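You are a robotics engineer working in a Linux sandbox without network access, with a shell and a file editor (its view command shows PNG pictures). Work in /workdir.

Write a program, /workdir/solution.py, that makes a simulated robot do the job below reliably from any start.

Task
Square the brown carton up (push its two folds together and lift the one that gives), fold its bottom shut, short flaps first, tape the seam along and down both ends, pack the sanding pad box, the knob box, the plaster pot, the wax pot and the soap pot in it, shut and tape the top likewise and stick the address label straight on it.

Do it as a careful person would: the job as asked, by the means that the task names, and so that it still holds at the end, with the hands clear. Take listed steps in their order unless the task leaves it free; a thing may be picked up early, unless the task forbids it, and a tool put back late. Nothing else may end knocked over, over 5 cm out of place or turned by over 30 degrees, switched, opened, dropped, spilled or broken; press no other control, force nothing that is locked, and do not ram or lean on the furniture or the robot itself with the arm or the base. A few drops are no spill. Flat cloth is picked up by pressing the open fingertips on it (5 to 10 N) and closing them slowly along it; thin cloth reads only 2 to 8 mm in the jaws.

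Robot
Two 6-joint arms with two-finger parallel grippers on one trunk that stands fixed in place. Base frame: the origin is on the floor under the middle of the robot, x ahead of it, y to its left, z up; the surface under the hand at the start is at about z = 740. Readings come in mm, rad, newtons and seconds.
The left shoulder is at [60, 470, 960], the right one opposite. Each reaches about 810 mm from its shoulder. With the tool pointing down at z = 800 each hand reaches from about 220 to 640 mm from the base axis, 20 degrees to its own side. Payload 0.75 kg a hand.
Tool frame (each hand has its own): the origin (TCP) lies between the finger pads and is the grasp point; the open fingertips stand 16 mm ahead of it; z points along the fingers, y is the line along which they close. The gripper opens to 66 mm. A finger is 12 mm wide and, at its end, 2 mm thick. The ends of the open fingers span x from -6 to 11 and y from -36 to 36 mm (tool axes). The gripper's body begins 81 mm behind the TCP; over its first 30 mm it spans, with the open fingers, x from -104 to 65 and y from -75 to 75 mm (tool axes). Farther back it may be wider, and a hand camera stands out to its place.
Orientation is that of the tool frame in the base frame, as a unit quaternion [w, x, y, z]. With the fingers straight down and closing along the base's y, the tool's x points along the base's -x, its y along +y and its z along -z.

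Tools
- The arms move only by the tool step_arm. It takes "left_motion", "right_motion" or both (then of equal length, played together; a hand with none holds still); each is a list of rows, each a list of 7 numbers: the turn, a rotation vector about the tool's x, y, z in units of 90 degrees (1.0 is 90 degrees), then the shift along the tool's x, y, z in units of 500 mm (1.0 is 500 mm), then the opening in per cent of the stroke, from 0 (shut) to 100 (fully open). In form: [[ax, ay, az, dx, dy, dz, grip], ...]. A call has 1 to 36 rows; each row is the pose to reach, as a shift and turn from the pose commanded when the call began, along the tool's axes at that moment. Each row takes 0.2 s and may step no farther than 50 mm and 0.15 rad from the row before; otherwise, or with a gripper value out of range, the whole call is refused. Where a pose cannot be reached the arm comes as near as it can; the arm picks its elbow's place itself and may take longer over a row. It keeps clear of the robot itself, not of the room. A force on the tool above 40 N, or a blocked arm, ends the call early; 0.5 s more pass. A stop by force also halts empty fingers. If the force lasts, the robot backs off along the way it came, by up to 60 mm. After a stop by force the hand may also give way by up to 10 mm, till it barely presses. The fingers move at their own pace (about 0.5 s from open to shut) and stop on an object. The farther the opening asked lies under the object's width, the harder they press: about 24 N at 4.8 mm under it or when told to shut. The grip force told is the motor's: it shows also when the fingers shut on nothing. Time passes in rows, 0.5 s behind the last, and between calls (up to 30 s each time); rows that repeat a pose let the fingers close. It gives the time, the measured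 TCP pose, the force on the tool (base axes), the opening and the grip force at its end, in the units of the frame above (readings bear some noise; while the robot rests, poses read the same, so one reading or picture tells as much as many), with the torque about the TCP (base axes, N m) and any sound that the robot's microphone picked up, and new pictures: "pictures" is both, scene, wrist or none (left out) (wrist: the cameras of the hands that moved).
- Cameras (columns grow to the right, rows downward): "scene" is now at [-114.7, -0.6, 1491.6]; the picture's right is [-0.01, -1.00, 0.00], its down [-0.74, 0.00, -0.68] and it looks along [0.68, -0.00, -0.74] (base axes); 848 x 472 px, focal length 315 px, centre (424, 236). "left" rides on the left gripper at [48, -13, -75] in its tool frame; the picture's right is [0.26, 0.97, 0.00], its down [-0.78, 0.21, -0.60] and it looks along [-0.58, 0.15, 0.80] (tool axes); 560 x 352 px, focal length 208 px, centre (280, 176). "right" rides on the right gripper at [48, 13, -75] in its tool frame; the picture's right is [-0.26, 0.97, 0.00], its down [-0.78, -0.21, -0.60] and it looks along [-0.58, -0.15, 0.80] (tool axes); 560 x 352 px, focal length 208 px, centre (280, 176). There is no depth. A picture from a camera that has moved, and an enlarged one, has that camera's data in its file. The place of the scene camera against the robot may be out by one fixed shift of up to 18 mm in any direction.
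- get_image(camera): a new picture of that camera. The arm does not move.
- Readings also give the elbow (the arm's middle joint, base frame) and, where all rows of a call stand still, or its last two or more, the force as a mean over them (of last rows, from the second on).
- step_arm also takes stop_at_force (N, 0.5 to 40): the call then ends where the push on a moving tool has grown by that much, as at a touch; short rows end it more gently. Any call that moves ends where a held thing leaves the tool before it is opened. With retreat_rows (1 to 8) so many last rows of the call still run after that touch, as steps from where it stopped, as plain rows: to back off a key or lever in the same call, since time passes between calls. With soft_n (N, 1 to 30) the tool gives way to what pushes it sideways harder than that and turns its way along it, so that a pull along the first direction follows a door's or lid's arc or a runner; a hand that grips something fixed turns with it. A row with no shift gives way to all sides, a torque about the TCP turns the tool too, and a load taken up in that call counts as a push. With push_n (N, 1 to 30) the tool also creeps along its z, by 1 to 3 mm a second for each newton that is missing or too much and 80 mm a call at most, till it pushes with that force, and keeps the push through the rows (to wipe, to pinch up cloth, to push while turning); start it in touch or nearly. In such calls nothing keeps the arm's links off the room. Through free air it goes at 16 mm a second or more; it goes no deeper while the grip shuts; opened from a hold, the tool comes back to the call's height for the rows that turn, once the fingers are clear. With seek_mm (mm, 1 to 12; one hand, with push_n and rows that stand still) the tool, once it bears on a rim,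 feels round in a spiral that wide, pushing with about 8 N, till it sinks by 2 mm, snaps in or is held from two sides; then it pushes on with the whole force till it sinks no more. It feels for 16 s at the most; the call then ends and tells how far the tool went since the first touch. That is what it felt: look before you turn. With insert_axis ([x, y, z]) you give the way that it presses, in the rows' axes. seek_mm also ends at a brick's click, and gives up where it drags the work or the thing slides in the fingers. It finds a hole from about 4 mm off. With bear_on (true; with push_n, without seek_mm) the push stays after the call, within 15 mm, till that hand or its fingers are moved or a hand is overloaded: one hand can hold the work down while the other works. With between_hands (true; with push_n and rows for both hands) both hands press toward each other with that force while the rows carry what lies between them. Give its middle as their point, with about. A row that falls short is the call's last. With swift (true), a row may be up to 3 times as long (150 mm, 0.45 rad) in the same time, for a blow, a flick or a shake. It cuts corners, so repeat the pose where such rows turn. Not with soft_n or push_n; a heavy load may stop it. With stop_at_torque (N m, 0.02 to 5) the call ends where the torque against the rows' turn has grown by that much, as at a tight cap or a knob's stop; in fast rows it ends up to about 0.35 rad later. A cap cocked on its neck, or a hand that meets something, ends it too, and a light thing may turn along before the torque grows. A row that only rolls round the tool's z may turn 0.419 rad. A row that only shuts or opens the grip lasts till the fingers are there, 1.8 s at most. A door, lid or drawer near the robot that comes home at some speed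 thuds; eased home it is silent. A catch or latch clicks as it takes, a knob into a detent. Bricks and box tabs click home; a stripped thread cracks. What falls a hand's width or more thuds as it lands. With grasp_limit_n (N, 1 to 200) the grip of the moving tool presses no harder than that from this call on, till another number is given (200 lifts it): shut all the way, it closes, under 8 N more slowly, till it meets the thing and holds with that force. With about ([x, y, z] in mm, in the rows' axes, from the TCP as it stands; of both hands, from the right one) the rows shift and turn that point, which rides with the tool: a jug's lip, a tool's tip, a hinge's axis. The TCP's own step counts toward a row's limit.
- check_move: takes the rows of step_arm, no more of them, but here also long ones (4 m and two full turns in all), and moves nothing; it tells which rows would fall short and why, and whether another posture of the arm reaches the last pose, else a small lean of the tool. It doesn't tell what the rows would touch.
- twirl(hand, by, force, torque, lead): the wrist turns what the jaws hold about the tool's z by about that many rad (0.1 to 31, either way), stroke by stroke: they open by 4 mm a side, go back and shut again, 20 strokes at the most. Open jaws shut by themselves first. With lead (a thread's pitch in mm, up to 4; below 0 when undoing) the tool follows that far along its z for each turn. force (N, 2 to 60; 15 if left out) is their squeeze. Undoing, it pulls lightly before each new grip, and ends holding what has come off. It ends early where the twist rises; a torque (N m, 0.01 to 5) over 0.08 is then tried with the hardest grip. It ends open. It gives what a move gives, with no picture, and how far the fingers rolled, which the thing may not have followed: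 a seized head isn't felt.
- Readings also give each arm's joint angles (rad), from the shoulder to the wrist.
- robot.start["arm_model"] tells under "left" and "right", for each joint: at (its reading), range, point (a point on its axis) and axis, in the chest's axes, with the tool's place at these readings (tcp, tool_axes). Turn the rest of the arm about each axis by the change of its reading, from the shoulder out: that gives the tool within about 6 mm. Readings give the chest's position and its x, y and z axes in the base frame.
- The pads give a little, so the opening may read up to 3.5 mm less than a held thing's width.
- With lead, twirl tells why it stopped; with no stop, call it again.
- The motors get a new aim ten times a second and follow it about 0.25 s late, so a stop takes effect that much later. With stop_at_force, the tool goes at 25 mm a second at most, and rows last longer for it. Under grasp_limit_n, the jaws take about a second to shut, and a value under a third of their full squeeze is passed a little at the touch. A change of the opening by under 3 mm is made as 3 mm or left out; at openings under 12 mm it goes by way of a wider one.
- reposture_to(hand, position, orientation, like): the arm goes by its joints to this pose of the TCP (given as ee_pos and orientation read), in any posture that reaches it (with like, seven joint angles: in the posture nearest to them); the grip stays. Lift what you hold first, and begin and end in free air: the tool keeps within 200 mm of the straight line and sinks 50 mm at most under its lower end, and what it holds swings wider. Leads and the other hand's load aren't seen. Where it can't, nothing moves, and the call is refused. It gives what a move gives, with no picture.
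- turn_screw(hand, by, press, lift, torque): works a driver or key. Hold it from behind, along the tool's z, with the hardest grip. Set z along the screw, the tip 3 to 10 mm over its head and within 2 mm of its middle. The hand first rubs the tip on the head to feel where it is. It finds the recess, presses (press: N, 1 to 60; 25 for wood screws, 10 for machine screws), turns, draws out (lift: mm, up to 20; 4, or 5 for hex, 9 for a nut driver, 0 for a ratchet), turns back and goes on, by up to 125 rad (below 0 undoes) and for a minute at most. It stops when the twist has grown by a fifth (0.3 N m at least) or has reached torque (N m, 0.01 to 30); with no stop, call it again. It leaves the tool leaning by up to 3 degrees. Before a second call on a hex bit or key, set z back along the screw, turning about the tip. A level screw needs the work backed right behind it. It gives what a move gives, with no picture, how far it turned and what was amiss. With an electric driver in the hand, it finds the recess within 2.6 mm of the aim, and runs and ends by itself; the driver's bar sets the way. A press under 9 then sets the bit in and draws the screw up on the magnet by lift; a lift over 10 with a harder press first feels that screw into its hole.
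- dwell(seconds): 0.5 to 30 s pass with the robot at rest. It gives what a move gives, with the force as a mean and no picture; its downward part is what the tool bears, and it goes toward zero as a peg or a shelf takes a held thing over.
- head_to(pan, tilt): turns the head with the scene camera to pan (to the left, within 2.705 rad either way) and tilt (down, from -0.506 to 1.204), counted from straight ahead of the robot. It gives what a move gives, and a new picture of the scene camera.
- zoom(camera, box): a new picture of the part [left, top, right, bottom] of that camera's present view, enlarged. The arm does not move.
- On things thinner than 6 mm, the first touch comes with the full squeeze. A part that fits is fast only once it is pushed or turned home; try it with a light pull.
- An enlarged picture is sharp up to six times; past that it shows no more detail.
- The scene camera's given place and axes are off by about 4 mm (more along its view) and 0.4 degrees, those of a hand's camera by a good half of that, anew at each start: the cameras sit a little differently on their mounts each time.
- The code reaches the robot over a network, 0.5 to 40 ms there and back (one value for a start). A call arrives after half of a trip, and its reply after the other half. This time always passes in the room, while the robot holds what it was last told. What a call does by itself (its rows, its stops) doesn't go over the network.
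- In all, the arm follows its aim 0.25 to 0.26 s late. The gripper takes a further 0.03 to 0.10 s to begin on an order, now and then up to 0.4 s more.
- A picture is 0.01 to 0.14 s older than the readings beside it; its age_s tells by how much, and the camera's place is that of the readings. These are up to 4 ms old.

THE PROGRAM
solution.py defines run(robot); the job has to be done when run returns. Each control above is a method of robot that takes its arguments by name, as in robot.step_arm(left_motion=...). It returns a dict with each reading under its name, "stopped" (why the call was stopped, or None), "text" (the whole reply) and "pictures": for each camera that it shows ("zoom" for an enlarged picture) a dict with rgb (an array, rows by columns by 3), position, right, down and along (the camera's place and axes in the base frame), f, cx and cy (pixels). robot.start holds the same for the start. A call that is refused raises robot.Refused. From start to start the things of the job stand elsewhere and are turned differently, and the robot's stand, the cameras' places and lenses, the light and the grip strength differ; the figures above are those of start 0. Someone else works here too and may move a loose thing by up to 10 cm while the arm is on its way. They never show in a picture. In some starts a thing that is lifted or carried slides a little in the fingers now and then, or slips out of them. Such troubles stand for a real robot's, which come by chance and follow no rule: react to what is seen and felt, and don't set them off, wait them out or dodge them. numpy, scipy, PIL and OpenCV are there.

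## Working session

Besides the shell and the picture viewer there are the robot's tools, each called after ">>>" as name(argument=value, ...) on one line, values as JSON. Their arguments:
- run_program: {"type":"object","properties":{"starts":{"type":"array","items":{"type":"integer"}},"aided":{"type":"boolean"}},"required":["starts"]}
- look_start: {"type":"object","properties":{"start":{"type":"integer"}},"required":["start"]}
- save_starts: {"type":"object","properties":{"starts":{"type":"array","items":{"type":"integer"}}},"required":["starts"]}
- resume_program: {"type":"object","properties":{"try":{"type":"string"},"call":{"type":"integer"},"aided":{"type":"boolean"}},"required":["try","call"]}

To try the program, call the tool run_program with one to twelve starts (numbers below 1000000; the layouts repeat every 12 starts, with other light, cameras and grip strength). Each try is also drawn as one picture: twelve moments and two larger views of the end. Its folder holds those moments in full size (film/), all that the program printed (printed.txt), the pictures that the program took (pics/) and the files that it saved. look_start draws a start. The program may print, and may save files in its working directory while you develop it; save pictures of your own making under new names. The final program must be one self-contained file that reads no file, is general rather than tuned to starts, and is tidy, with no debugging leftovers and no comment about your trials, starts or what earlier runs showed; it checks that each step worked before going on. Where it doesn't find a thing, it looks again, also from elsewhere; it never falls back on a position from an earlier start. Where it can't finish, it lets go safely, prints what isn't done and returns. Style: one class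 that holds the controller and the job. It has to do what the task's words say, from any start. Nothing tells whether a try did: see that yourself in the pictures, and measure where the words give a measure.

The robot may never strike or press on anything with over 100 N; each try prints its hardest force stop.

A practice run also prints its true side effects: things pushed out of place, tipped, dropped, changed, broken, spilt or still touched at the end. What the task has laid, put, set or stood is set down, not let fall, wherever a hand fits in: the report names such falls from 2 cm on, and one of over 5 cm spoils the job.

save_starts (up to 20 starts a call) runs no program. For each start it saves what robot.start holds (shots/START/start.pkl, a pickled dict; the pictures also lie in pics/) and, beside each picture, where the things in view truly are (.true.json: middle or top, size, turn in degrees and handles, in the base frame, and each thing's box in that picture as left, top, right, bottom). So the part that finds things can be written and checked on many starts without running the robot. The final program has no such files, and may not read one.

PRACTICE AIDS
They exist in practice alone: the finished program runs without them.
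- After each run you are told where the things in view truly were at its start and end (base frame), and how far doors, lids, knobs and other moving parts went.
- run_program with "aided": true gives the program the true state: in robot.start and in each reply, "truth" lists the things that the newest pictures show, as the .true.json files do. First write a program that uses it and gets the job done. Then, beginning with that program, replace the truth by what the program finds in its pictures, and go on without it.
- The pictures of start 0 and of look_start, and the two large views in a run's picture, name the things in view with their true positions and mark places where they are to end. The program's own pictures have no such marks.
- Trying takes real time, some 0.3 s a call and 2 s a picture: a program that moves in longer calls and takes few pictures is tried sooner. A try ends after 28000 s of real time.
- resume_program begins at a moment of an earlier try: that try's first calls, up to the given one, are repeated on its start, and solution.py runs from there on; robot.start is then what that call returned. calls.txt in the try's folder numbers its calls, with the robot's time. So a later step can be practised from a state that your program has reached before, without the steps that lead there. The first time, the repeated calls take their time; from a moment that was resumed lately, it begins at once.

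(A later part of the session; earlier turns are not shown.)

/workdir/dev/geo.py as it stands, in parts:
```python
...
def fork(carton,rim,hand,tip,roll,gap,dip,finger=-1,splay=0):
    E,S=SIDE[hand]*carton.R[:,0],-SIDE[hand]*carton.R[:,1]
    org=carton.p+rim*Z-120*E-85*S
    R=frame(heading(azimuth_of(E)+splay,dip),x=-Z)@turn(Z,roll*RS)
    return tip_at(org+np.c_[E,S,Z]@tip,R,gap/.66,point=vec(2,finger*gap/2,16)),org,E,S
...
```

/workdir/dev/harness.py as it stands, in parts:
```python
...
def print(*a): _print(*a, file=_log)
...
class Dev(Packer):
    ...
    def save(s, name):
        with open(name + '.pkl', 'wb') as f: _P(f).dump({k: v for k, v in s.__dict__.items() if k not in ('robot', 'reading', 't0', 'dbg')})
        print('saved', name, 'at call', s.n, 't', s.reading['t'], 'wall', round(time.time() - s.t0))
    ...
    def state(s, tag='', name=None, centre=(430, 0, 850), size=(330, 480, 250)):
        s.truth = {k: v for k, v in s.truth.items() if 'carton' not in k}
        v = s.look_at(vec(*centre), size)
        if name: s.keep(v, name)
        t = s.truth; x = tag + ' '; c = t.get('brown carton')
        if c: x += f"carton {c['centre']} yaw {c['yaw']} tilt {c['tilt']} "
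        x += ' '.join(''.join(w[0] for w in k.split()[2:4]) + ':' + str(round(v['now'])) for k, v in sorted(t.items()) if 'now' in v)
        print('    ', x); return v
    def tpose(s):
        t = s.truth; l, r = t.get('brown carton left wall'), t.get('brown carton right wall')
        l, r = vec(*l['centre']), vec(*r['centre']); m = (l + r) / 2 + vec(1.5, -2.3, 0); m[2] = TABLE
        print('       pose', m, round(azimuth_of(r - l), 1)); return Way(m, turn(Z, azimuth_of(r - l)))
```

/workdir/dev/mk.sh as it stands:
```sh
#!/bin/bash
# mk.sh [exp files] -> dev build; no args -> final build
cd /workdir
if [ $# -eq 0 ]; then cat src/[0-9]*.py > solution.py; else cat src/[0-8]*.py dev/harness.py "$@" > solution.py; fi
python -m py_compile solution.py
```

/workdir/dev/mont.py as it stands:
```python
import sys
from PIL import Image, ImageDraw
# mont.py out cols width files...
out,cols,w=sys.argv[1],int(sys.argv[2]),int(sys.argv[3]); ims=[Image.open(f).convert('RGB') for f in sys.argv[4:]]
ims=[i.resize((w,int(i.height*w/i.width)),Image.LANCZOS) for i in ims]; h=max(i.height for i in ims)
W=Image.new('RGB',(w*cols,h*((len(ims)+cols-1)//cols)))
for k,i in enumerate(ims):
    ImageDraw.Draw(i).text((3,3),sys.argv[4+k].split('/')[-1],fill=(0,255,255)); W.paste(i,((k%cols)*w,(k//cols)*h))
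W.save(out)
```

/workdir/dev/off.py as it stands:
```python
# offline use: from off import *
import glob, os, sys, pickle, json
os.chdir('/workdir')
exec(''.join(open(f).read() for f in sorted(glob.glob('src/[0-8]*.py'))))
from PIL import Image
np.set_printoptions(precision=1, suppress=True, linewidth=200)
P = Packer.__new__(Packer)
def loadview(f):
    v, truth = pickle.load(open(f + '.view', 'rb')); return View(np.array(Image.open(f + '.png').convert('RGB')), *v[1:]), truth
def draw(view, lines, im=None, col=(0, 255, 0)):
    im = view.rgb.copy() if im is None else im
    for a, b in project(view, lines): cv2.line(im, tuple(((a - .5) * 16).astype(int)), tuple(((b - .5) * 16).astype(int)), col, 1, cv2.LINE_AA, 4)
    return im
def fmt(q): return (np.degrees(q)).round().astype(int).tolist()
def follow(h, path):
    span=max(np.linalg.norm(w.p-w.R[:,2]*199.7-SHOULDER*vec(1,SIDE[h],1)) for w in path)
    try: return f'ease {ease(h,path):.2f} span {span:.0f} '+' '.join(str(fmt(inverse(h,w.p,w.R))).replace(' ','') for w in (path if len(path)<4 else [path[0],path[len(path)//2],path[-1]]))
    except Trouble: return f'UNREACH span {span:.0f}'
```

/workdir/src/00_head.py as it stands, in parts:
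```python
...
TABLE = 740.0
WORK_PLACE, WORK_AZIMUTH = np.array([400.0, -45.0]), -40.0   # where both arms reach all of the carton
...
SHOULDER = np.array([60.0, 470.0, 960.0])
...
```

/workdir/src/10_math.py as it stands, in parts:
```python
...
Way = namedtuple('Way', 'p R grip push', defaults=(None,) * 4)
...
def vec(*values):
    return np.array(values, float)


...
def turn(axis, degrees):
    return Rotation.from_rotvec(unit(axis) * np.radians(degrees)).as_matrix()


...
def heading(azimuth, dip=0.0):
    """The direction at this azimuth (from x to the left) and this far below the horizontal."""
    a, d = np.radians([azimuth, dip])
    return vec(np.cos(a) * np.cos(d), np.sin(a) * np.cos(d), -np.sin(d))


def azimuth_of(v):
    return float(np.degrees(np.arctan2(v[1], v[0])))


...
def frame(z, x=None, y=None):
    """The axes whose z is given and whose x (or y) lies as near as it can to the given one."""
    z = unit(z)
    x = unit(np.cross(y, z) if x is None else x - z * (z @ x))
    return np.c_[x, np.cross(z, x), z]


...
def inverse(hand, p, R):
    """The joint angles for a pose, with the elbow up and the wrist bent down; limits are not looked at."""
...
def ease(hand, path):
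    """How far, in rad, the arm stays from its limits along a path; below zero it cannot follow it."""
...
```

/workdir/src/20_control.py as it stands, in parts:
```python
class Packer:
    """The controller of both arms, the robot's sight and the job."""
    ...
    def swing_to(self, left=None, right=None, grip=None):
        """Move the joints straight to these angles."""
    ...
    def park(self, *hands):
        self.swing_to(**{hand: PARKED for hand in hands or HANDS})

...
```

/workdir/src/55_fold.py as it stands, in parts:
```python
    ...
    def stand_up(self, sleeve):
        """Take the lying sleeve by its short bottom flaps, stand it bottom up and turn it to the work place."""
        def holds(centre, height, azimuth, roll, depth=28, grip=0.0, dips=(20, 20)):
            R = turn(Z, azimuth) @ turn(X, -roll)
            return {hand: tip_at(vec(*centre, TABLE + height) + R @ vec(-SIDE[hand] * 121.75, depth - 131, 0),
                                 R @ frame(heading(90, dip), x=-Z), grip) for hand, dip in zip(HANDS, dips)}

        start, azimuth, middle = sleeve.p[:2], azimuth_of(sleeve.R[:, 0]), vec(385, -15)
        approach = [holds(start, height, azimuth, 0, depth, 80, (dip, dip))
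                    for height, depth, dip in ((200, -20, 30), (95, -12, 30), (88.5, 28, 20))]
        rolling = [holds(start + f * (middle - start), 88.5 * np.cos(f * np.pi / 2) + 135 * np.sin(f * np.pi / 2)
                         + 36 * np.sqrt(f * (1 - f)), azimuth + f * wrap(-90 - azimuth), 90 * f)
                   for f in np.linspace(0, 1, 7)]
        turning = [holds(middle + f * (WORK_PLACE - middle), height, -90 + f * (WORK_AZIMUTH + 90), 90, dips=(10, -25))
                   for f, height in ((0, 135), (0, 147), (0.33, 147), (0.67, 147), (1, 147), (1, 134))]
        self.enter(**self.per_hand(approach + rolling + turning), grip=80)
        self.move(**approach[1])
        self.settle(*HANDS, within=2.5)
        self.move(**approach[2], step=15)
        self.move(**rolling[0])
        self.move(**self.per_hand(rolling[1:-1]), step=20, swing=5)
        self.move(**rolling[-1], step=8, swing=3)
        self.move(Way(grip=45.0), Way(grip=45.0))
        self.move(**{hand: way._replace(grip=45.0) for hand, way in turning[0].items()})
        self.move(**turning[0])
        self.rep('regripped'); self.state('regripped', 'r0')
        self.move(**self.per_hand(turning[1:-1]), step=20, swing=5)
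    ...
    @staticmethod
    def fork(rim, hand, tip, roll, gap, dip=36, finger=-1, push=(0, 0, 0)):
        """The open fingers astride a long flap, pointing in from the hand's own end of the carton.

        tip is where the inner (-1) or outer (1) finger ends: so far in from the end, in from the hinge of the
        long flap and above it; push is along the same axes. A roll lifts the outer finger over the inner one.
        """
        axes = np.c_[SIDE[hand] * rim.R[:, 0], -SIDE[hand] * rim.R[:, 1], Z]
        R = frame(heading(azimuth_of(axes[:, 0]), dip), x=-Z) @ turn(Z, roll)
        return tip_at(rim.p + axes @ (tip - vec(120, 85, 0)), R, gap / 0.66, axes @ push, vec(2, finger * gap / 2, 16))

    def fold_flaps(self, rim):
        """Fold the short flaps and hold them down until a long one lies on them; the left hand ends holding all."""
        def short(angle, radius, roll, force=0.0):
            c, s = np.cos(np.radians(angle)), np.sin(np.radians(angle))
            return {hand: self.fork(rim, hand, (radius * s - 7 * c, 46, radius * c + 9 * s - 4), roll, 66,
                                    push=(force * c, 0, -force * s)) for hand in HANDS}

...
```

```bash
cd /workdir; sed -i 's/((200, -20, 30), (95, -12, 30), (88.5, 28, 20))/((210, -25, 30), (132, -16, 26), (88.5, 28, 20))/' src/55_fold.py
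cat > dev/e1.py <<'E'
def run(robot):
    b=Dev(robot,'026_start6/sq')
    b.swing_to(*[np.radians([20,-10,110,0,80,0])]*2)
    b.state('lying'); s=Way(vec(443,-14,TABLE),turn(Z,-89)) if DRY else b.tpose()
    b.stand_up(s)
    b.state('stands','r2'); b.save('stand')
    c=Way(vec(*WORK_PLACE,TABLE),turn(Z,WORK_AZIMUTH)) if DRY else b.tpose()
    b.fold_flaps(Way(c.p+186*Z,c.R)); b.save('shut')
E
dev/mk.sh dev/e1.py; python dev/dry.py
```

```text
  dry[3] stand_up:586 {'left deck': 19.57, 'right deck': 19.57}
  dry[4] stand_up:588 {'left deck': 4.91, 'right deck': 8.09}
  dry[5] stand_up:589 {'left deck': 20.67, 'right deck': 21.84}
  dry[15] fold_flaps:632 {'right limit5': 0.02}
dry ok t 48 calls 25 {'left': [66, 19, 105, -53, 24, 70], 'right': [20, 53, 35, 51, 116, -37]}
```

```bash
cd /workdir; sed -i 's/((210, -25, 30), (132, -16, 26), (88.5, 28, 20))/((210, -25, 30), (132, -16, 26), (122, 20, 22), (88.5, 28, 20))/; s/self.move(\*\*approach\[2\], step=15)/self.move(**self.per_hand(approach[2:]), step=15)/' src/55_fold.py; dev/mk.sh dev/e1.py; python dev/dry.py
```

```text
  dry[3] stand_up:586 {'left deck': 19.57, 'right deck': 19.57}
  dry[4] stand_up:588 {'left deck': 15.08, 'right deck': 16.46}
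  dry[5] stand_up:589 {'left deck': 20.67, 'right deck': 21.84}
  dry[15] fold_flaps:632 {'right limit5': 0.02}
dry ok t 48 calls 25 {'left': [66, 19, 105, -53, 24, 70], 'right': [20, 53, 35, 51, 116, -37]}
```

>>> resume_program(try="026_start6", call=65, aided=true)

```text
start 6: the program crashed; ended at 148 s after 21 calls; force stops 0; side effects: none; picture: runs/031_start6/film.png
truly, at the start (base frame, mm): brown carton middle [435.0, 80.0, 742.0], turned -90.0 degrees; sanding pad box middle [567.0, 392.0, 766.0], turned 114.0 degrees; brown carton inside top [390.0, 80.0, 828.0], turned -90.0 degrees; knob box middle [665.0, 388.0, 769.0], turned 114.0 degrees; plaster pot middle [502.0, 317.0, 780.0], turned 114.0 degrees; wax pot middle [630.0, 466.0, 769.0], turned 114.0 degrees; soap pot middle [467.0, 396.0, 783.0], turned 114.0 degrees; address label middle [439.0, -445.0, 815.0], turned -90.0 degrees; brown carton back bottom flap middle [341.0, -90.0, 752.0], turned to 0.0 degrees (shut 90.0, open 0.0); brown carton back wall middle [435.0, -90.0, 752.0], turned to 178.0 degrees (shut 90.0, open 0.0); brown carton front bottom flap middle [341.0, 80.0, 742.0], turned to 0.0 degrees (shut 90.0, open 0.0); brown carton left bottom flap middle [345.0, 115.0, 749.0], turned to 0.0 degrees (shut 90.0, open 0.0); brown carton back top flap middle [529.0, -90.0, 752.0], turned to 0.0 degrees (shut 90.0, open 0.0); brown carton left wall middle [435.0, 115.0, 749.0], turned to 2.0 degrees (shut 90.0, open 0.0); brown carton front top flap middle [529.0, 80.0, 742.0], turned to 0.0 degrees (shut 90.0, open 0.0); brown carton left top flap middle [525.0, 115.0, 749.0], turned to 0.0 degrees (shut 90.0, open 0.0)
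truly, at the end (base frame, mm): brown carton middle [343.0, -112.0, 876.0], turned -39.0 degrees; sanding pad box middle [567.0, 392.0, 766.0], turned 114.0 degrees; brown carton inside top [397.0, -44.0, 921.0], turned -39.0 degrees; knob box middle [665.0, 388.0, 769.0], turned 114.0 degrees; plaster pot middle [502.0, 317.0, 780.0], turned 114.0 degrees; wax pot middle [630.0, 466.0, 769.0], turned 114.0 degrees; soap pot middle [467.0, 396.0, 783.0], turned 114.0 degrees; address label middle [439.0, -445.0, 815.0], turned -90.0 degrees; brown carton right bottom flap middle [493.0, -120.0, 966.0], turned to 0.7 degrees (shut 90.0, open 0.0); brown carton left bottom flap middle [303.0, 32.0, 966.0], turned to -0.5 degrees (shut 90.0, open 0.0); brown carton front bottom flap middle [343.0, -111.0, 970.0], turned to 0.4 degrees (shut 90.0, open 0.0); brown carton back bottom flap middle [453.0, 23.0, 970.0], turned to 0.1 degrees (shut 90.0, open 0.0); brown carton right wall middle [493.0, -121.0, 876.0], turned to 89.1 degrees (shut 90.0, open 0.0); brown carton left wall middle [303.0, 32.0, 876.0], turned to 89.1 degrees (shut 90.0, open 0.0); brown carton back wall middle [453.0, 23.0, 876.0], turned to 90.9 degrees (shut 90.0, open 0.0); brown carton right top flap middle [493.0, -121.0, 787.0], turned to -0.0 degrees (shut 90.0, open 0.0)
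truly, parts that move: brown carton back bottom flap turns from 90 (shut) to 0 (open) degrees: 0 at the start, 0 to 0.1 on the way, 0.1 at the end; brown carton back wall turns from 90 (shut) to 0 (open) degrees: 178 at the start, 90.1 to 178 on the way, 90.9 at the end; brown carton front bottom flap turns from 90 (shut) to 0 (open) degrees: 0 at the start, 0 to 0.5 on the way, 0.4 at the end; brown carton left bottom flap turns from 90 (shut) to 0 (open) degrees: 0 at the start, -0.6 to 1.1 on the way, -0.5 at the end; brown carton back top flap turns from 90 (shut) to 0 (open) degrees: 0 at the start, 0 to 0.1 on the way, 0.1 at the end; brown carton left wall turns from 90 (shut) to 0 (open) degrees: 2 at the start, 2 to 89.9 on the way, 89.1 at the end; brown carton front top flap turns from 90 (shut) to 0 (open) degrees: 0 at the start, 0 to 0 on the way, 0 at the end; brown carton left top flap turns from 90 (shut) to 0 (open) degrees: 0 at the start, 0 to 0 on the way, -0 at the end
Traceback (most recent call last):
  File "solution.py", line 710, in run
    b.fold_flaps(Way(c.p+186*Z,c.R)); b.save('shut')
    ~~~~~~~~~~~~^^^^^^^^^^^^^^^^^^^^
  File "solution.py", line 632, in fold_flaps
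    self.enter(**self.per_hand(shorts), grip=100.0)
    ~~~~~~~~~~^^^^^^^^^^^^^^^^^^^^^^^^^^^^^^^^^^^^^
  File "solution.py", line 307, in enter
    raise Trouble('the work lies out of reach')
<run_path>.Trouble: the work lies out of reach
```

```bash
cd /workdir; cat runs/031_start6/log.txt; python dev/mont.py tmp/m.png 3 600 runs/031_start6/r[02].png runs/031_start6/f?.png
```

```text
     lying carton [440.0, -5.0, 742.0] yaw -89.0 tilt 0 bb:0 lb:0 lw:83 rb:0 rt:0 rw:83
       pose [442.  -16.3 740. ] -89.3
[79] regripped | l tip[384.5 104.2 976.9] e[-0.6 -2.5 -1.1] 0.4d F[ 7. -6. 2.] w2.6 | r tip[ 384.5 -137.7 979. ] e[-0.5 -0.9 1. ] 0.2d F[4. 4. 1.] w2.6
     regripped carton [296.0, -16.0, 876.0] yaw -89.0 tilt 90 bb:0 bw:90 fb:0 lb:1 lt:0 lw:90 rb:2 rw:90
[82] down | l tip[305.4 30.1 978.9] e[-1.5 -3.2 1.9] 0.6d F[ 0. -2. 4.] w2.2 | r tip[ 494.6 -125.8 979. ] e[ 1.4 -2.6 2. ] 0.3d F[ 0. -0. 4.] w2.6
     down carton [343.0, -112.0, 878.0] yaw -39.0 tilt 90 bb:0 bw:91 fb:0 lb:-1 lt:0 lw:89 rb:1 rw:89
     stands carton [343.0, -112.0, 876.0] yaw -39.0 tilt 90 bb:0 bw:91 fb:0 lb:0 lw:89 rb:1 rt:0 rw:89
saved stand at call 86 t 148.3 wall 56
       pose [399.5 -46.8 740. ] -38.8Traceback (most recent call last):
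  File "/workdir/dev/mont.py", line 4, in <module>
    out,cols,w=sys.argv[1],int(sys.argv[2]),int(sys.argv[3]); ims=[Image.open(f).convert('RGB') for f in sys.argv[4:]]
                                                                   ~~~~~~~~~~^^^
    fp = builtins.open(filename, "rb")
FileNotFoundError: [Errno 2] No such file or directory: 'runs/031_start6/f?.png'
```

View /workdir/tmp/m.png

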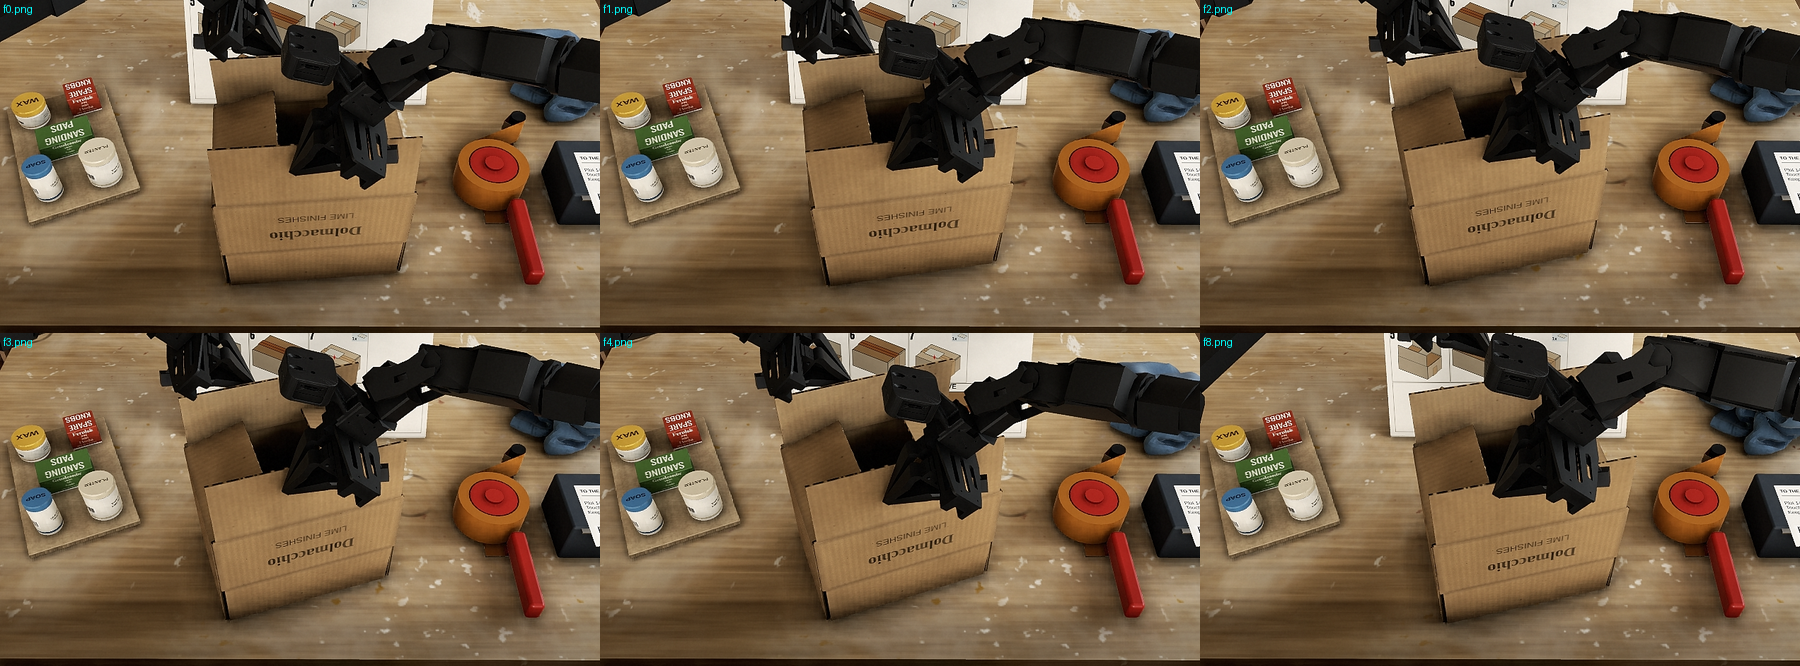

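```bash
cd /workdir/dev; cat > t.py <<'E'
from geo import *
def gunway(rim,along,up,tilt,pre=40):
    T=-rim.R[:,0]; t=np.radians(tilt); a=-T*np.cos(t)-Z*np.sin(t); b=-T*np.sin(t)+Z*np.cos(t); c=np.cross(a,b)
    p=rim.p+T*along+Z*up+a*(-52-141.5)+b*(-18.5+50.5)
    z=-c*np.cos(np.radians(pre))+a*np.sin(np.radians(pre))
    return Way(p,frame(z,y=b))
for az in (-30,-35,-40,-45,-50):
  for c in ((400,-45),(380,-60),(400,-80)):
    out=f'{az} {c}'
    for h in (190,108):
        rim=Way(vec(*c,TABLE+h),turn(Z,az))
        P=[gunway(rim,*k) for k in ((-165,-50,85),(-136,-50,85),(-136,10,85),(0,12,80),(60,12,60),(136,10,50),(136,-60,50),(140,-60,70))]
        sp=[np.linalg.norm(w.p-w.R[:,2]*199.7-SHOULDER*vec(1,-1,1)) for w in P]
        out+=f' | ease {ease("right",P):.2f} {np.round(sp).astype(int)}'
    rim=Way(vec(*c,TABLE+186),turn(Z,az))
    out+=f' fork {ease("right",[Packer.fork(rim,"right",vec(-45,46,65),5,66,push=vec(0,0,0))]):.2f}'
    print(out)
rim=Way(vec(400,-45,TABLE+190),turn(Z,-40))
for k in ((-165,-50,85),(-136,-50,85),(-136,10,85),(0,12,80),(60,12,60),(136,10,50),(136,-60,50),(140,-60,70)):
    w=gunway(rim,*k); print(k,w.p,follow('right',[w]))
E
python t.py
```

```text
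-30 (400, -45) | ease -0.88 [520 507 538 494 487 515 485 466] | ease -1.16 [487 473 496 448 446 481 462 433] fork -1.00
-30 (380, -60) | ease -0.93 [498 485 518 476 472 503 472 450] | ease -1.21 [464 450 474 428 429 468 448 416] fork -1.00
-30 (400, -80) | ease -0.95 [507 492 525 474 460 485 453 436] | ease -1.24 [473 457 482 425 415 448 428 400] fork -1.00
-35 (400, -45) | ease -0.87 [503 492 524 495 504 542 514 486] | ease -1.13 [469 457 481 449 464 510 492 454] fork -1.00
-35 (380, -60) | ease -0.92 [482 470 504 476 488 529 501 471] | ease -1.20 [446 434 459 429 447 496 478 438] fork -0.04
-35 (400, -80) | ease -0.93 [490 477 511 474 476 511 481 456] | ease -1.21 [455 441 466 426 433 477 457 422] fork -1.00
-40 (400, -45) | ease -0.87 [486 478 511 497 522 569 542 507] | ease -1.13 [451 442 467 452 483 538 521 477] fork 0.05
-40 (380, -60) | ease -0.93 [465 457 491 479 506 556 529 491] | ease -1.20 [428 419 445 431 466 525 507 460] fork 0.12
-40 (400, -80) | ease -0.93 [473 463 497 475 493 538 509 476] | ease -1.20 [437 426 452 427 452 505 487 444] fork 0.04
-45 (400, -45) | ease -0.89 [471 465 499 500 540 596 570 528] | ease -1.13 [434 428 454 455 503 567 550 499] fork 0.20
-45 (380, -60) | ease -0.96 [450 444 479 482 524 582 556 512] | ease -1.20 [411 405 432 435 486 552 536 482] fork 0.24
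-45 (400, -80) | ease -0.95 [457 450 485 478 511 564 537 497] | ease -1.21 [419 411 438 430 471 533 516 466] fork 0.18
-50 (400, -45) | ease -1.00 [456 453 488 505 558 622 598 549] | ease -1.13 [418 415 442 460 522 594 579 521] fork 0.32
-50 (380, -60) | ease -1.00 [435 432 469 487 542 608 583 533] | ease -1.20 [395 392 420 440 505 580 564 504] fork 0.35
-50 (400, -80) | ease -0.97 [442 437 473 482 529 590 564 518] | ease -1.21 [403 397 425 434 491 561 544 488] fork 0.29
(-165, -50, 85) [ 537.9 -160.7 1075.6] ease 0.49 span 486 [28,13,84,23,36,143]
(-136, -50, 85) [ 515.7 -142.1 1075.6] ease 0.40 span 478 [32,11,87,19,34,149]
(-136, 10, 85) [ 515.7 -142.1 1135.6] ease 0.31 span 511 [32,10,76,15,45,154]
(0, 12, 80) [ 398.4  -43.7 1138.1] ease -0.02 span 497 [55,7,81,-15,44,-173]
(60, 12, 60) [ 301.2   37.9 1125.6] ease 0.34 span 522 [78,16,72,-49,59,-153]
(136, 10, 50) [ 219.3  106.6 1108.8] ease 0.32 span 569 [90,33,51,-57,74,-153]
(136, -60, 50) [ 219.3  106.6 1038.8] ease 0.53 span 542 [90,33,64,-61,68,-141]
(140, -60, 70) [ 265.1   68.2 1062.8] ease 0.58 span 507 [81,20,78,-48,52,-138]
```

```bash
cd /workdir/dev; cat > t.py <<'E'
from geo import *
def gunway(rim,along,up,tilt,pre=40):
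    T=-rim.R[:,0]; t=np.radians(tilt); a=-T*np.cos(t)-Z*np.sin(t); b=-T*np.sin(t)+Z*np.cos(t); c=np.cross(a,b)
    p=rim.p+T*along+Z*up+a*(-52-141.5)+b*(-18.5+50.5)
    z=-c*np.cos(np.radians(pre))+a*np.sin(np.radians(pre))
    return Way(p,frame(z,y=b))
K=((-165,-50,85),(-136,-50,85),(-136,10,85),(0,12,75),(136,10,50),(140,-60,70))
for az in (-45,-35,-25,-15,0,15):
  for c in ((400,-45),):
    for h in (190,108):
        rim=Way(vec(*c,TABLE+h),turn(Z,az))
        P=[gunway(rim,*k) for k in K]
        print(az,h,' '.join(str([fmt(inverse('right',w.p,w.R))[i] for i in (2,3,4,5)]).replace(' ','') for w in P))
E
python t.py
```

```text
-45 190 [89,16,33,152] [91,11,32,159] [80,8,43,163] [79,-30,49,-160] [32,-57,82,-158] [70,-48,57,-137]
-45 108 [100,27,19,140] [101,19,18,150] [94,12,28,158] [93,-39,36,-147] [53,-60,73,-143] [80,-56,49,-123]
-35 190 [79,28,40,136] [83,25,38,140] [71,20,48,146] [82,-17,42,-177] [64,-58,68,-151] [84,-47,46,-141]
-35 108 [90,40,28,122] [93,37,25,126] [86,28,34,137] [96,-25,28,-167] [77,-64,61,-137] [94,-59,38,-124]
-25 190 [66,34,50,126] [72,33,46,128] [60,29,57,136] [84,-1,40,162] [84,-59,57,-150] [96,-42,36,-150]
-25 108 [78,44,39,113] [84,44,35,114] [76,36,43,124] [98,-2,24,163] [95,-68,50,-134] [106,-62,27,-128]
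-15 190 [49,38,61,121] [59,38,57,121] [43,34,68,129] [84,16,42,140] [99,-58,46,-153] [106,-30,27,-168]
-15 108 [64,44,50,109] [72,46,46,108] [63,40,53,117] [98,23,27,131] [110,-73,40,-133] [115,-59,15,-137]Traceback (most recent call last):
  File "/workdir/dev/t.py", line 13, in <module>
    print(az,h,' '.join(str([fmt(inverse('right',w.p,w.R))[i] for i in (2,3,4,5)]).replace(' ','') for w in P))
               ~~~~~~~~^^^^^^^^^^^^^^^^^^^^^^^^^^^^^^^^^^^^^^^^^^^^^^^^^^^^^^^^^^^^^^^^^^^^^^^^^^^^^^^^^^^^^^^
  File "/workdir/dev/t.py", line 13, in <genexpr>
    print(az,h,' '.join(str([fmt(inverse('right',w.p,w.R))[i] for i in (2,3,4,5)]).replace(' ','') for w in P))
                                 ~~~~~~~^^^^^^^^^^^^^^^^^
  File "<string>", line 118, in inverse
off.Trouble: the right arm cannot reach [ 580.  -45. 1076.]
```

```bash
cd /workdir/dev; cat > t.py <<'E'
from geo import *
def gunway(rim,along,up,tilt,pre=60):
    T=-rim.R[:,0]; t=np.radians(tilt); a=-T*np.cos(t)-Z*np.sin(t); b=-T*np.sin(t)+Z*np.cos(t); c=np.cross(a,b)
    p=rim.p+T*along+Z*up+a*(-52-141.5)+b*(-18.5+50.5)
    z=-c*np.cos(np.radians(pre))+a*np.sin(np.radians(pre))
    return Way(p,frame(z,y=-b))
K=((-165,-50,85),(-136,-50,85),(-136,10,85),(0,12,75),(136,10,50),(136,-55,50),(140,-60,70))
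for pre in (40,53,63):
 print(pre)
 for az in (-45,-40,-35,-30):
  for c in ((400,-45),(380,-70)):
    out=f'{az} {c}'
    for h in (190,108):
        rim=Way(vec(*c,TABLE+h),turn(Z,az))
        P=[gunway(rim,*k,pre) for k in K]
        sp=[np.linalg.norm(w.p-w.R[:,2]*199.7-SHOULDER*vec(1,-1,1)) for w in P]
        out+=f' | ease {ease("right",P):.2f} {np.round(sp).astype(int)}'
    print(out)
E
python t.py
```

```text
40
-45 (400, -45) | ease 0.21 [471 465 499 504 596 572 528] | ease 0.16 [434 428 454 460 567 551 499]
-45 (380, -70) | ease 0.38 [446 439 475 479 573 548 503] | ease 0.13 [407 400 428 432 543 527 473]
-40 (400, -45) | ease 0.45 [486 478 511 498 569 544 507] | ease 0.22 [451 442 467 453 538 522 477]
-40 (380, -70) | ease 0.43 [461 452 487 473 547 521 482] | ease 0.20 [424 414 441 426 515 498 450]
-35 (400, -45) | ease 0.51 [503 492 524 493 542 516 486] | ease 0.29 [469 457 481 448 510 493 454]
-35 (380, -70) | ease 0.49 [478 466 500 468 521 493 462] | ease 0.27 [442 429 455 420 487 469 428]
-30 (400, -45) | ease 0.56 [520 507 538 490 515 487 466] | ease 0.29 [487 473 496 444 481 463 433]
-30 (380, -70) | ease 0.53 [495 481 514 465 494 465 442] | ease 0.26 [460 445 470 417 459 439 407]
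53
-45 (400, -45) | ease -1.00 [513 508 543 549 640 615 570] | ease -1.00 [475 469 497 504 610 593 539]
-45 (380, -70) | ease -1.00 [488 483 519 524 617 591 546] | ease 0.36 [448 441 471 477 586 568 513]
-40 (400, -45) | ease -1.00 [528 520 554 543 614 588 550] | ease 0.39 [490 482 509 497 582 564 518]
-40 (380, -70) | ease 0.28 [503 495 530 518 591 565 526] | ease 0.49 [463 454 483 470 559 540 492]
-35 (400, -45) | ease 0.35 [543 533 566 538 587 560 530] | ease 0.51 [506 495 522 492 554 535 496]
-35 (380, -70) | ease 0.58 [517 507 542 513 565 537 506] | ease 0.54 [479 468 495 465 531 512 470]
-30 (400, -45) | ease 0.45 [558 546 578 534 560 532 510] | ease 0.62 [523 510 535 487 525 506 475]
-30 (380, -70) | ease 0.68 [533 520 554 509 539 510 486] | ease 0.59 [495 482 509 460 503 482 449]
63
-45 (400, -45) | ease -1.00 [547 542 577 583 673 648 603] | ease -1.00 [508 503 531 538 642 625 571]
-45 (380, -70) | ease -1.00 [522 517 553 558 650 624 578] | ease -1.00 [481 475 505 511 618 600 545]
-40 (400, -45) | ease -1.00 [561 554 588 578 647 621 584] | ease -1.00 [523 515 542 532 615 597 551]
-40 (380, -70) | ease -1.00 [535 528 563 553 625 598 559] | ease 0.28 [495 487 516 505 592 573 524]
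-35 (400, -45) | ease -1.00 [575 565 599 572 621 594 564] | ease 0.34 [537 527 554 526 588 569 530]
-35 (380, -70) | ease 0.14 [549 539 574 548 599 571 540] | ease 0.50 [510 500 528 499 565 545 504]
-30 (400, -45) | ease -1.00 [589 577 610 568 595 566 545] | ease 0.52 [553 540 566 521 560 540 509]
-30 (380, -70) | ease 0.37 [563 551 585 543 573 544 521] | ease 0.61 [525 512 540 494 537 516 483]
```

```bash
cd /workdir
python - <<'E'
s=open('/workdir/src/55_fold.py').read()
s=s.replace("def fork(rim, hand, tip, roll, gap, dip=36, finger=-1, push=(0, 0, 0)):","def fork(rim, hand, tip, roll, gap, dip=36, finger=-1, push=(0, 0, 0), splay=0):")
s=s.replace("heading(azimuth_of(axes[:, 0]), dip)","heading(azimuth_of(axes[:, 0]) - splay, dip)")
s=s.replace("push=(force * c, 0, -force * s)) for hand","push=(force * c, 0, -force * s), splay=np.interp(angle, [-35, 60], [12, 0])) for hand")
open('/workdir/src/55_fold.py','w').write(s)
E
cat > dev/e1.py <<'E'
def run(robot):
    b=Dev(robot,'031_start6/stand')
    b.fold_flaps(Way(vec(399.5,-46.8,TABLE+186),turn(Z,-38.8))); b.save('shut')
E
dev/mk.sh dev/e1.py; python dev/dry.py
```

```text
  no posture left ease -0.02 span 379 [57,-10,130,-38,8,37] [58,4,117,-64,13,58] [58,13,115,-88,16,75]
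dry TROUBLE the work lies out of reach [('run', 705), ('fold_flaps', 632), ('enter', 73), ('enter', 307)]
```

>>> resume_program(try="031_start6", call=86, aided=true)

```text
start 6: the program crashed; ended at 148 s after 0 calls; force stops 0; side effects: none; picture: runs/032_start6/film.png
truly, at the start (base frame, mm): brown carton middle [435.0, 80.0, 742.0], turned -90.0 degrees; sanding pad box middle [567.0, 392.0, 766.0], turned 114.0 degrees; brown carton inside top [390.0, 80.0, 828.0], turned -90.0 degrees; knob box middle [665.0, 388.0, 769.0], turned 114.0 degrees; plaster pot middle [502.0, 317.0, 780.0], turned 114.0 degrees; wax pot middle [630.0, 466.0, 769.0], turned 114.0 degrees; soap pot middle [467.0, 396.0, 783.0], turned 114.0 degrees; address label middle [439.0, -445.0, 815.0], turned -90.0 degrees; brown carton back bottom flap middle [341.0, -90.0, 752.0], turned to 0.0 degrees (shut 90.0, open 0.0); brown carton back wall middle [435.0, -90.0, 752.0], turned to 178.0 degrees (shut 90.0, open 0.0); brown carton front bottom flap middle [341.0, 80.0, 742.0], turned to 0.0 degrees (shut 90.0, open 0.0); brown carton left bottom flap middle [345.0, 115.0, 749.0], turned to 0.0 degrees (shut 90.0, open 0.0); brown carton back top flap middle [529.0, -90.0, 752.0], turned to 0.0 degrees (shut 90.0, open 0.0); brown carton left wall middle [435.0, 115.0, 749.0], turned to 2.0 degrees (shut 90.0, open 0.0); brown carton front top flap middle [529.0, 80.0, 742.0], turned to 0.0 degrees (shut 90.0, open 0.0); brown carton left top flap middle [525.0, 115.0, 749.0], turned to 0.0 degrees (shut 90.0, open 0.0)
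truly, at the end (base frame, mm): brown carton middle [342.0, -111.0, 876.0], turned -38.0 degrees; sanding pad box middle [567.0, 392.0, 766.0], turned 114.0 degrees; brown carton inside top [395.0, -43.0, 921.0], turned -38.0 degrees; knob box middle [665.0, 388.0, 769.0], turned 114.0 degrees; plaster pot middle [502.0, 317.0, 780.0], turned 114.0 degrees; wax pot middle [630.0, 466.0, 769.0], turned 114.0 degrees; soap pot middle [467.0, 396.0, 783.0], turned 114.0 degrees; address label middle [439.0, -445.0, 815.0], turned -90.0 degrees; brown carton right bottom flap middle [493.0, -119.0, 966.0], turned to 0.0 degrees (shut 90.0, open 0.0); brown carton left bottom flap middle [301.0, 31.0, 966.0], turned to -0.1 degrees (shut 90.0, open 0.0); brown carton front bottom flap middle [342.0, -111.0, 970.0], turned to 0.4 degrees (shut 90.0, open 0.0); brown carton back bottom flap middle [452.0, 23.0, 970.0], turned to 0.1 degrees (shut 90.0, open 0.0); brown carton right wall middle [493.0, -119.0, 876.0], turned to 88.3 degrees (shut 90.0, open 0.0); brown carton left wall middle [301.0, 31.0, 876.0], turned to 88.3 degrees (shut 90.0, open 0.0); brown carton back wall middle [452.0, 23.0, 876.0], turned to 91.7 degrees (shut 90.0, open 0.0); brown carton right top flap middle [493.0, -119.0, 787.0], turned to -0.0 degrees (shut 90.0, open 0.0)
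truly, parts that move: brown carton back bottom flap turns from 90 (shut) to 0 (open) degrees: 0 at the start, 0 to 0.1 on the way, 0.1 at the end; brown carton back wall turns from 90 (shut) to 0 (open) degrees: 178 at the start, 90.1 to 178 on the way, 91.7 at the end; brown carton front bottom flap turns from 90 (shut) to 0 (open) degrees: 0 at the start, 0 to 0.5 on the way, 0.4 at the end; brown carton left bottom flap turns from 90 (shut) to 0 (open) degrees: 0 at the start, -0.6 to 1.1 on the way, -0.1 at the end; brown carton back top flap turns from 90 (shut) to 0 (open) degrees: 0 at the start, 0 to 0.1 on the way, 0.1 at the end; brown carton left wall turns from 90 (shut) to 0 (open) degrees: 2 at the start, 2 to 89.9 on the way, 88.3 at the end; brown carton front top flap turns from 90 (shut) to 0 (open) degrees: 0 at the start, 0 to 0 on the way, 0 at the end; brown carton left top flap turns from 90 (shut) to 0 (open) degrees: 0 at the start, 0 to 0 on the way, -0 at the end
Traceback (most recent call last):
  File "solution.py", line 705, in run
    b.fold_flaps(Way(vec(399.5,-46.8,TABLE+186),turn(Z,-38.8))); b.save('shut')
    ~~~~~~~~~~~~^^^^^^^^^^^^^^^^^^^^^^^^^^^^^^^^^^^^^^^^^^^^^^^
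  File "solution.py", line 632, in fold_flaps
    self.enter(**self.per_hand(shorts), grip=100.0)
    ~~~~~~~~~~^^^^^^^^^^^^^^^^^^^^^^^^^^^^^^^^^^^^^
  File "solution.py", line 307, in enter
    raise Trouble('the work lies out of reach')
<run_path>.Trouble: the work lies out of reach
```

```bash
cd /workdir; cat runs/032_start6/log.txt; rm tmp/m.png; python dev/mont.py tmp/m.png 3 600 runs/032_start6/f?.png
```

```text
Traceback (most recent call last):
  File "/workdir/dev/mont.py", line 4, in <module>
    out,cols,w=sys.argv[1],int(sys.argv[2]),int(sys.argv[3]); ims=[Image.open(f).convert('RGB') for f in sys.argv[4:]]
                                                                   ~~~~~~~~~~^^^
FileNotFoundError: [Errno 2] No such file or directory: 'runs/032_start6/f?.png'
```

View /workdir/tmp/m.png

```text
The path /workdir/tmp/m.png does not exist. Please provide a valid path.
```

```bash
cd /workdir; sed -i 's/azimuth_of(axes\[:, 0\]) - splay/azimuth_of(axes[:, 0]) + SIDE[hand] * splay/; s/splay=np.interp(angle, \[-35, 60\], \[12, 0\]))/splay=np.interp(angle, [-35, 60], [12, 0]) if hand == "right" else 4)/' src/55_fold.py
cat > dev/e1.py <<'E'
def run(robot):
    b=Dev(robot,'031_start6/stand')
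    b.fold_flaps(Way(vec(398,-46,TABLE+186),turn(Z,-38.5))); b.save('shut')
    if DRY:
        b.park(); b.fold_flaps(Way(vec(398,-46,TABLE+105),turn(Z,-38.5)))
E
dev/mk.sh dev/e1.py; python dev/dry.py
```

```text
dry ok t 54 calls 23 {'left': [67, 28, 108, -83, 21, 104], 'right': [20, 57, 42, 47, 109, -47]}
```

>>> resume_program(try="031_start6", call=86, aided=true)

```text
start 6: the program ran to its end; ended at 175 s after 21 calls; force stops 0; side effects: parcel right bottom is still touched; picture: runs/033_start6/film.png
truly, at the start (base frame, mm): brown carton middle [435.0, 80.0, 742.0], turned -90.0 degrees; sanding pad box middle [567.0, 392.0, 766.0], turned 114.0 degrees; brown carton inside top [390.0, 80.0, 828.0], turned -90.0 degrees; knob box middle [665.0, 388.0, 769.0], turned 114.0 degrees; plaster pot middle [502.0, 317.0, 780.0], turned 114.0 degrees; wax pot middle [630.0, 466.0, 769.0], turned 114.0 degrees; soap pot middle [467.0, 396.0, 783.0], turned 114.0 degrees; address label middle [439.0, -445.0, 815.0], turned -90.0 degrees; brown carton back bottom flap middle [341.0, -90.0, 752.0], turned to 0.0 degrees (shut 90.0, open 0.0); brown carton back wall middle [435.0, -90.0, 752.0], turned to 178.0 degrees (shut 90.0, open 0.0); brown carton front bottom flap middle [341.0, 80.0, 742.0], turned to 0.0 degrees (shut 90.0, open 0.0); brown carton left bottom flap middle [345.0, 115.0, 749.0], turned to 0.0 degrees (shut 90.0, open 0.0); brown carton back top flap middle [529.0, -90.0, 752.0], turned to 0.0 degrees (shut 90.0, open 0.0); brown carton left wall middle [435.0, 115.0, 749.0], turned to 2.0 degrees (shut 90.0, open 0.0); brown carton front top flap middle [529.0, 80.0, 742.0], turned to 0.0 degrees (shut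 90.0, open 0.0); brown carton left top flap middle [525.0, 115.0, 749.0], turned to 0.0 degrees (shut 90.0, open 0.0)
truly, at the end (base frame, mm): brown carton middle [311.0, -217.0, 876.0], turned 15.0 degrees; sanding pad box middle [567.0, 392.0, 766.0], turned 114.0 degrees; brown carton inside top [289.0, -133.0, 921.0], turned 15.0 degrees; knob box middle [665.0, 388.0, 769.0], turned 114.0 degrees; plaster pot middle [502.0, 317.0, 780.0], turned 114.0 degrees; wax pot middle [630.0, 466.0, 769.0], turned 114.0 degrees; soap pot middle [467.0, 396.0, 783.0], turned 114.0 degrees; address label middle [439.0, -445.0, 815.0], turned -90.0 degrees; brown carton back bottom flap middle [328.0, -45.0, 970.0], turned to 1.4 degrees (shut 90.0, open 0.0); brown carton back wall middle [328.0, -44.0, 876.0], turned to 111.1 degrees (shut 90.0, open 0.0); brown carton right bottom flap middle [448.0, -100.0, 965.0], turned to -15.0 degrees (shut 90.0, open 0.0); brown carton right wall middle [437.0, -99.0, 876.0], turned to 68.9 degrees (shut 90.0, open 0.0); brown carton back top flap middle [328.0, -45.0, 783.0], turned to 1.0 degrees (shut 90.0, open 0.0); brown carton front bottom flap middle [311.0, -216.0, 970.0], turned to 1.4 degrees (shut 90.0, open 0.0); brown carton right top flap middle [438.0, -99.0, 787.0], turned to -1.0 degrees (shut 90.0, open 0.0); brown carton left bottom flap middle [201.0, -162.0, 966.0], turned to -0.5 degrees (shut 90.0, open 0.0)
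truly, parts that move: brown carton back bottom flap turns from 90 (shut) to 0 (open) degrees: 0 at the start, 0 to 4.6 on the way, 1.4 at the end; brown carton back wall turns from 90 (shut) to 0 (open) degrees: 178 at the start, 91.7 to 178 on the way, 111.1 at the end; brown carton front bottom flap turns from 90 (shut) to 0 (open) degrees: 0 at the start, -9.9 to 1.5 on the way, 1.4 at the end; brown carton left bottom flap turns from 90 (shut) to 0 (open) degrees: 0 at the start, -0.5 to 0 on the way, -0.5 at the end; brown carton back top flap turns from 90 (shut) to 0 (open) degrees: 0 at the start, -0.1 to 9.6 on the way, 1 at the end; brown carton left wall turns from 90 (shut) to 0 (open) degrees: 2 at the start, 2 to 88.3 on the way, 82.5 at the end; brown carton front top flap turns from 90 (shut) to 0 (open) degrees: 0 at the start, -5 to 3.3 on the way, 3.3 at the end; brown carton left top flap turns from 90 (shut) to 0 (open) degrees: 0 at the start, 0 to 0 on the way, -0 at the end
```

```bash
cd /workdir; cat runs/033_start6/log.txt; rm -f tmp/m.png; python dev/mont.py tmp/m.png 3 600 runs/033_start6/f?.png
```

```text
[90] 0 | l tip[374.1 56.1 965.8] e[-1.7 -5.3 6.7] 1.2d F[-7. 7. 7.] w65.3 | r tip[ 427.1 -159.9 964. ] e[ 7.9 -8.2 5.3] 2.4d F[ 2. -5. 13.] w65.9
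     0 carton [294.0, -150.0, 876.0] yaw -21.0 tilt 90 bb:2 bw:98 fb:-2 lb:0 lw:82 rb:-9 rt:0 rw:82
[92] 1 | l tip[379.7 56.5 920.6] e[-2.2 1. -9.2] 1.3d F[ 0. -1. 3.] w65.9 | r tip[ 421.2 -158.6 937.4] e[ 8.2 -13. 7.6] 2.2d F[ 7. 2. 22.] w65.9
     1 carton [288.0, -153.0, 876.0] yaw -20.0 tilt 89 bb:1 bt:0 bw:99 fb:-2 lb:0 rb:-16 rt:0 rw:81
[94] 2 | l tip[379.6 57.3 919.1] e[ -2.2 1.7 -10.7] 1.5d F[-1. 1. 3.] w65.9 | r tip[ 429.3 -153.9 928.8] e[ 12.7 -18.1 -10. ] 2.7d F[-0. -6. 4.] w63.0
     2 carton [292.0, -141.0, 877.0] yaw -15.0 tilt 90 bb:2 bt:10 bw:106 fb:-10 lb:0 rb:-22 rt:0 rw:74
[96] 3 | l tip[379.6 57.9 918.4] e[ -2.2 2.3 -11.4] 1.7d F[-1. -1. 3.] w65.9 | r tip[ 433.7 -140.7 927.2] e[ 8.5 -16.5 -12.1] 2.8d F[-5. -7. 9.] w50.6
     3 carton [297.0, -132.0, 876.0] yaw -5.0 tilt 90 bb:1 bt:9 bw:110 fb:-1 lb:0 rb:-31 rt:-1 rw:70
saved near at call 97 t 163.5 wall 35
[98] 4 | l tip[401.3 41. 994.2] e[ 0.8 2.4 -2.7] 0.4d F[-4. 8. -2.] w65.6 | r tip[ 433.8 -139.4 926.6] e[ 8.5 -15.2 -12.7] 3.1d F[-4. -6. 8.] w50.2
     4 carton [297.0, -139.0, 877.0] yaw -1.0 tilt 90 bb:5 bw:116 fb:-1 ft:-5 lb:0 rb:-31 rt:-1 rw:64
[100] 5 | l tip[350.5 -17.1 967.3] e[-7.8 -5.5 -3.3] 0.9d F[ 1. -1. 4.] w65.9 | r tip[ 427.4 -133.1 920.5] e[ 2.3 -8.6 -18.8] 3.4d F[-2. -3. 4.] w49.9
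     5 carton [314.0, -217.0, 878.0] yaw 28.0 tilt 88 bb:2 bt:1 bw:126 fb:2 ft:3 rb:-28 rt:-1 rw:54
[102] 6 | l tip[339.3 -17.1 955.3] e[-10.9 -7.6 -5. ] 1.3d F[ 0. -2. 1.] w65.9 | r tip[ 427.3 -133. 920.3] e[ 2.2 -8.5 -19. ] 3.4d F[-3. -2. 3.] w49.9
     6 carton [311.0, -210.0, 878.0] yaw 24.0 tilt 88 bb:2 bt:1 bw:121 fb:2 lb:0 rb:-28 rt:-1 rw:59
[104] 7 | l tip[338.6 -17.2 954.6] e[-11.6 -7.7 -5.7] 1.4d F[ 0. -2. 2.] w65.9 | r tip[ 467.9 -166.5 978.2] e[ 0.7 -2.2 -1.4] 0.7d F[-11. -4. -1.] w62.1
     7 carton [311.0, -217.0, 876.0] yaw 15.0 tilt 90 bb:1 bt:1 bw:111 fb:1 lb:0 rb:-15 rt:-1 rw:69
[106] 8 | l tip[339.1 -0.9 911.7] e[ -3.8 1.2 -16.9] 2.1d F[ 0. -2. 2.] w50.2 | r tip[ 468.3 -166.4 978.3] e[ 1.1 -2.1 -1.3] 0.6d F[-10. -4. -1.] w62.1
     8 carton [311.0, -217.0, 876.0] yaw 15.0 tilt 90 bb:1 bt:1 bw:111 fb:1 lb:0 rb:-15 rt:-1 rw:69
saved shut at call 107 t 174.5 wall 65
```

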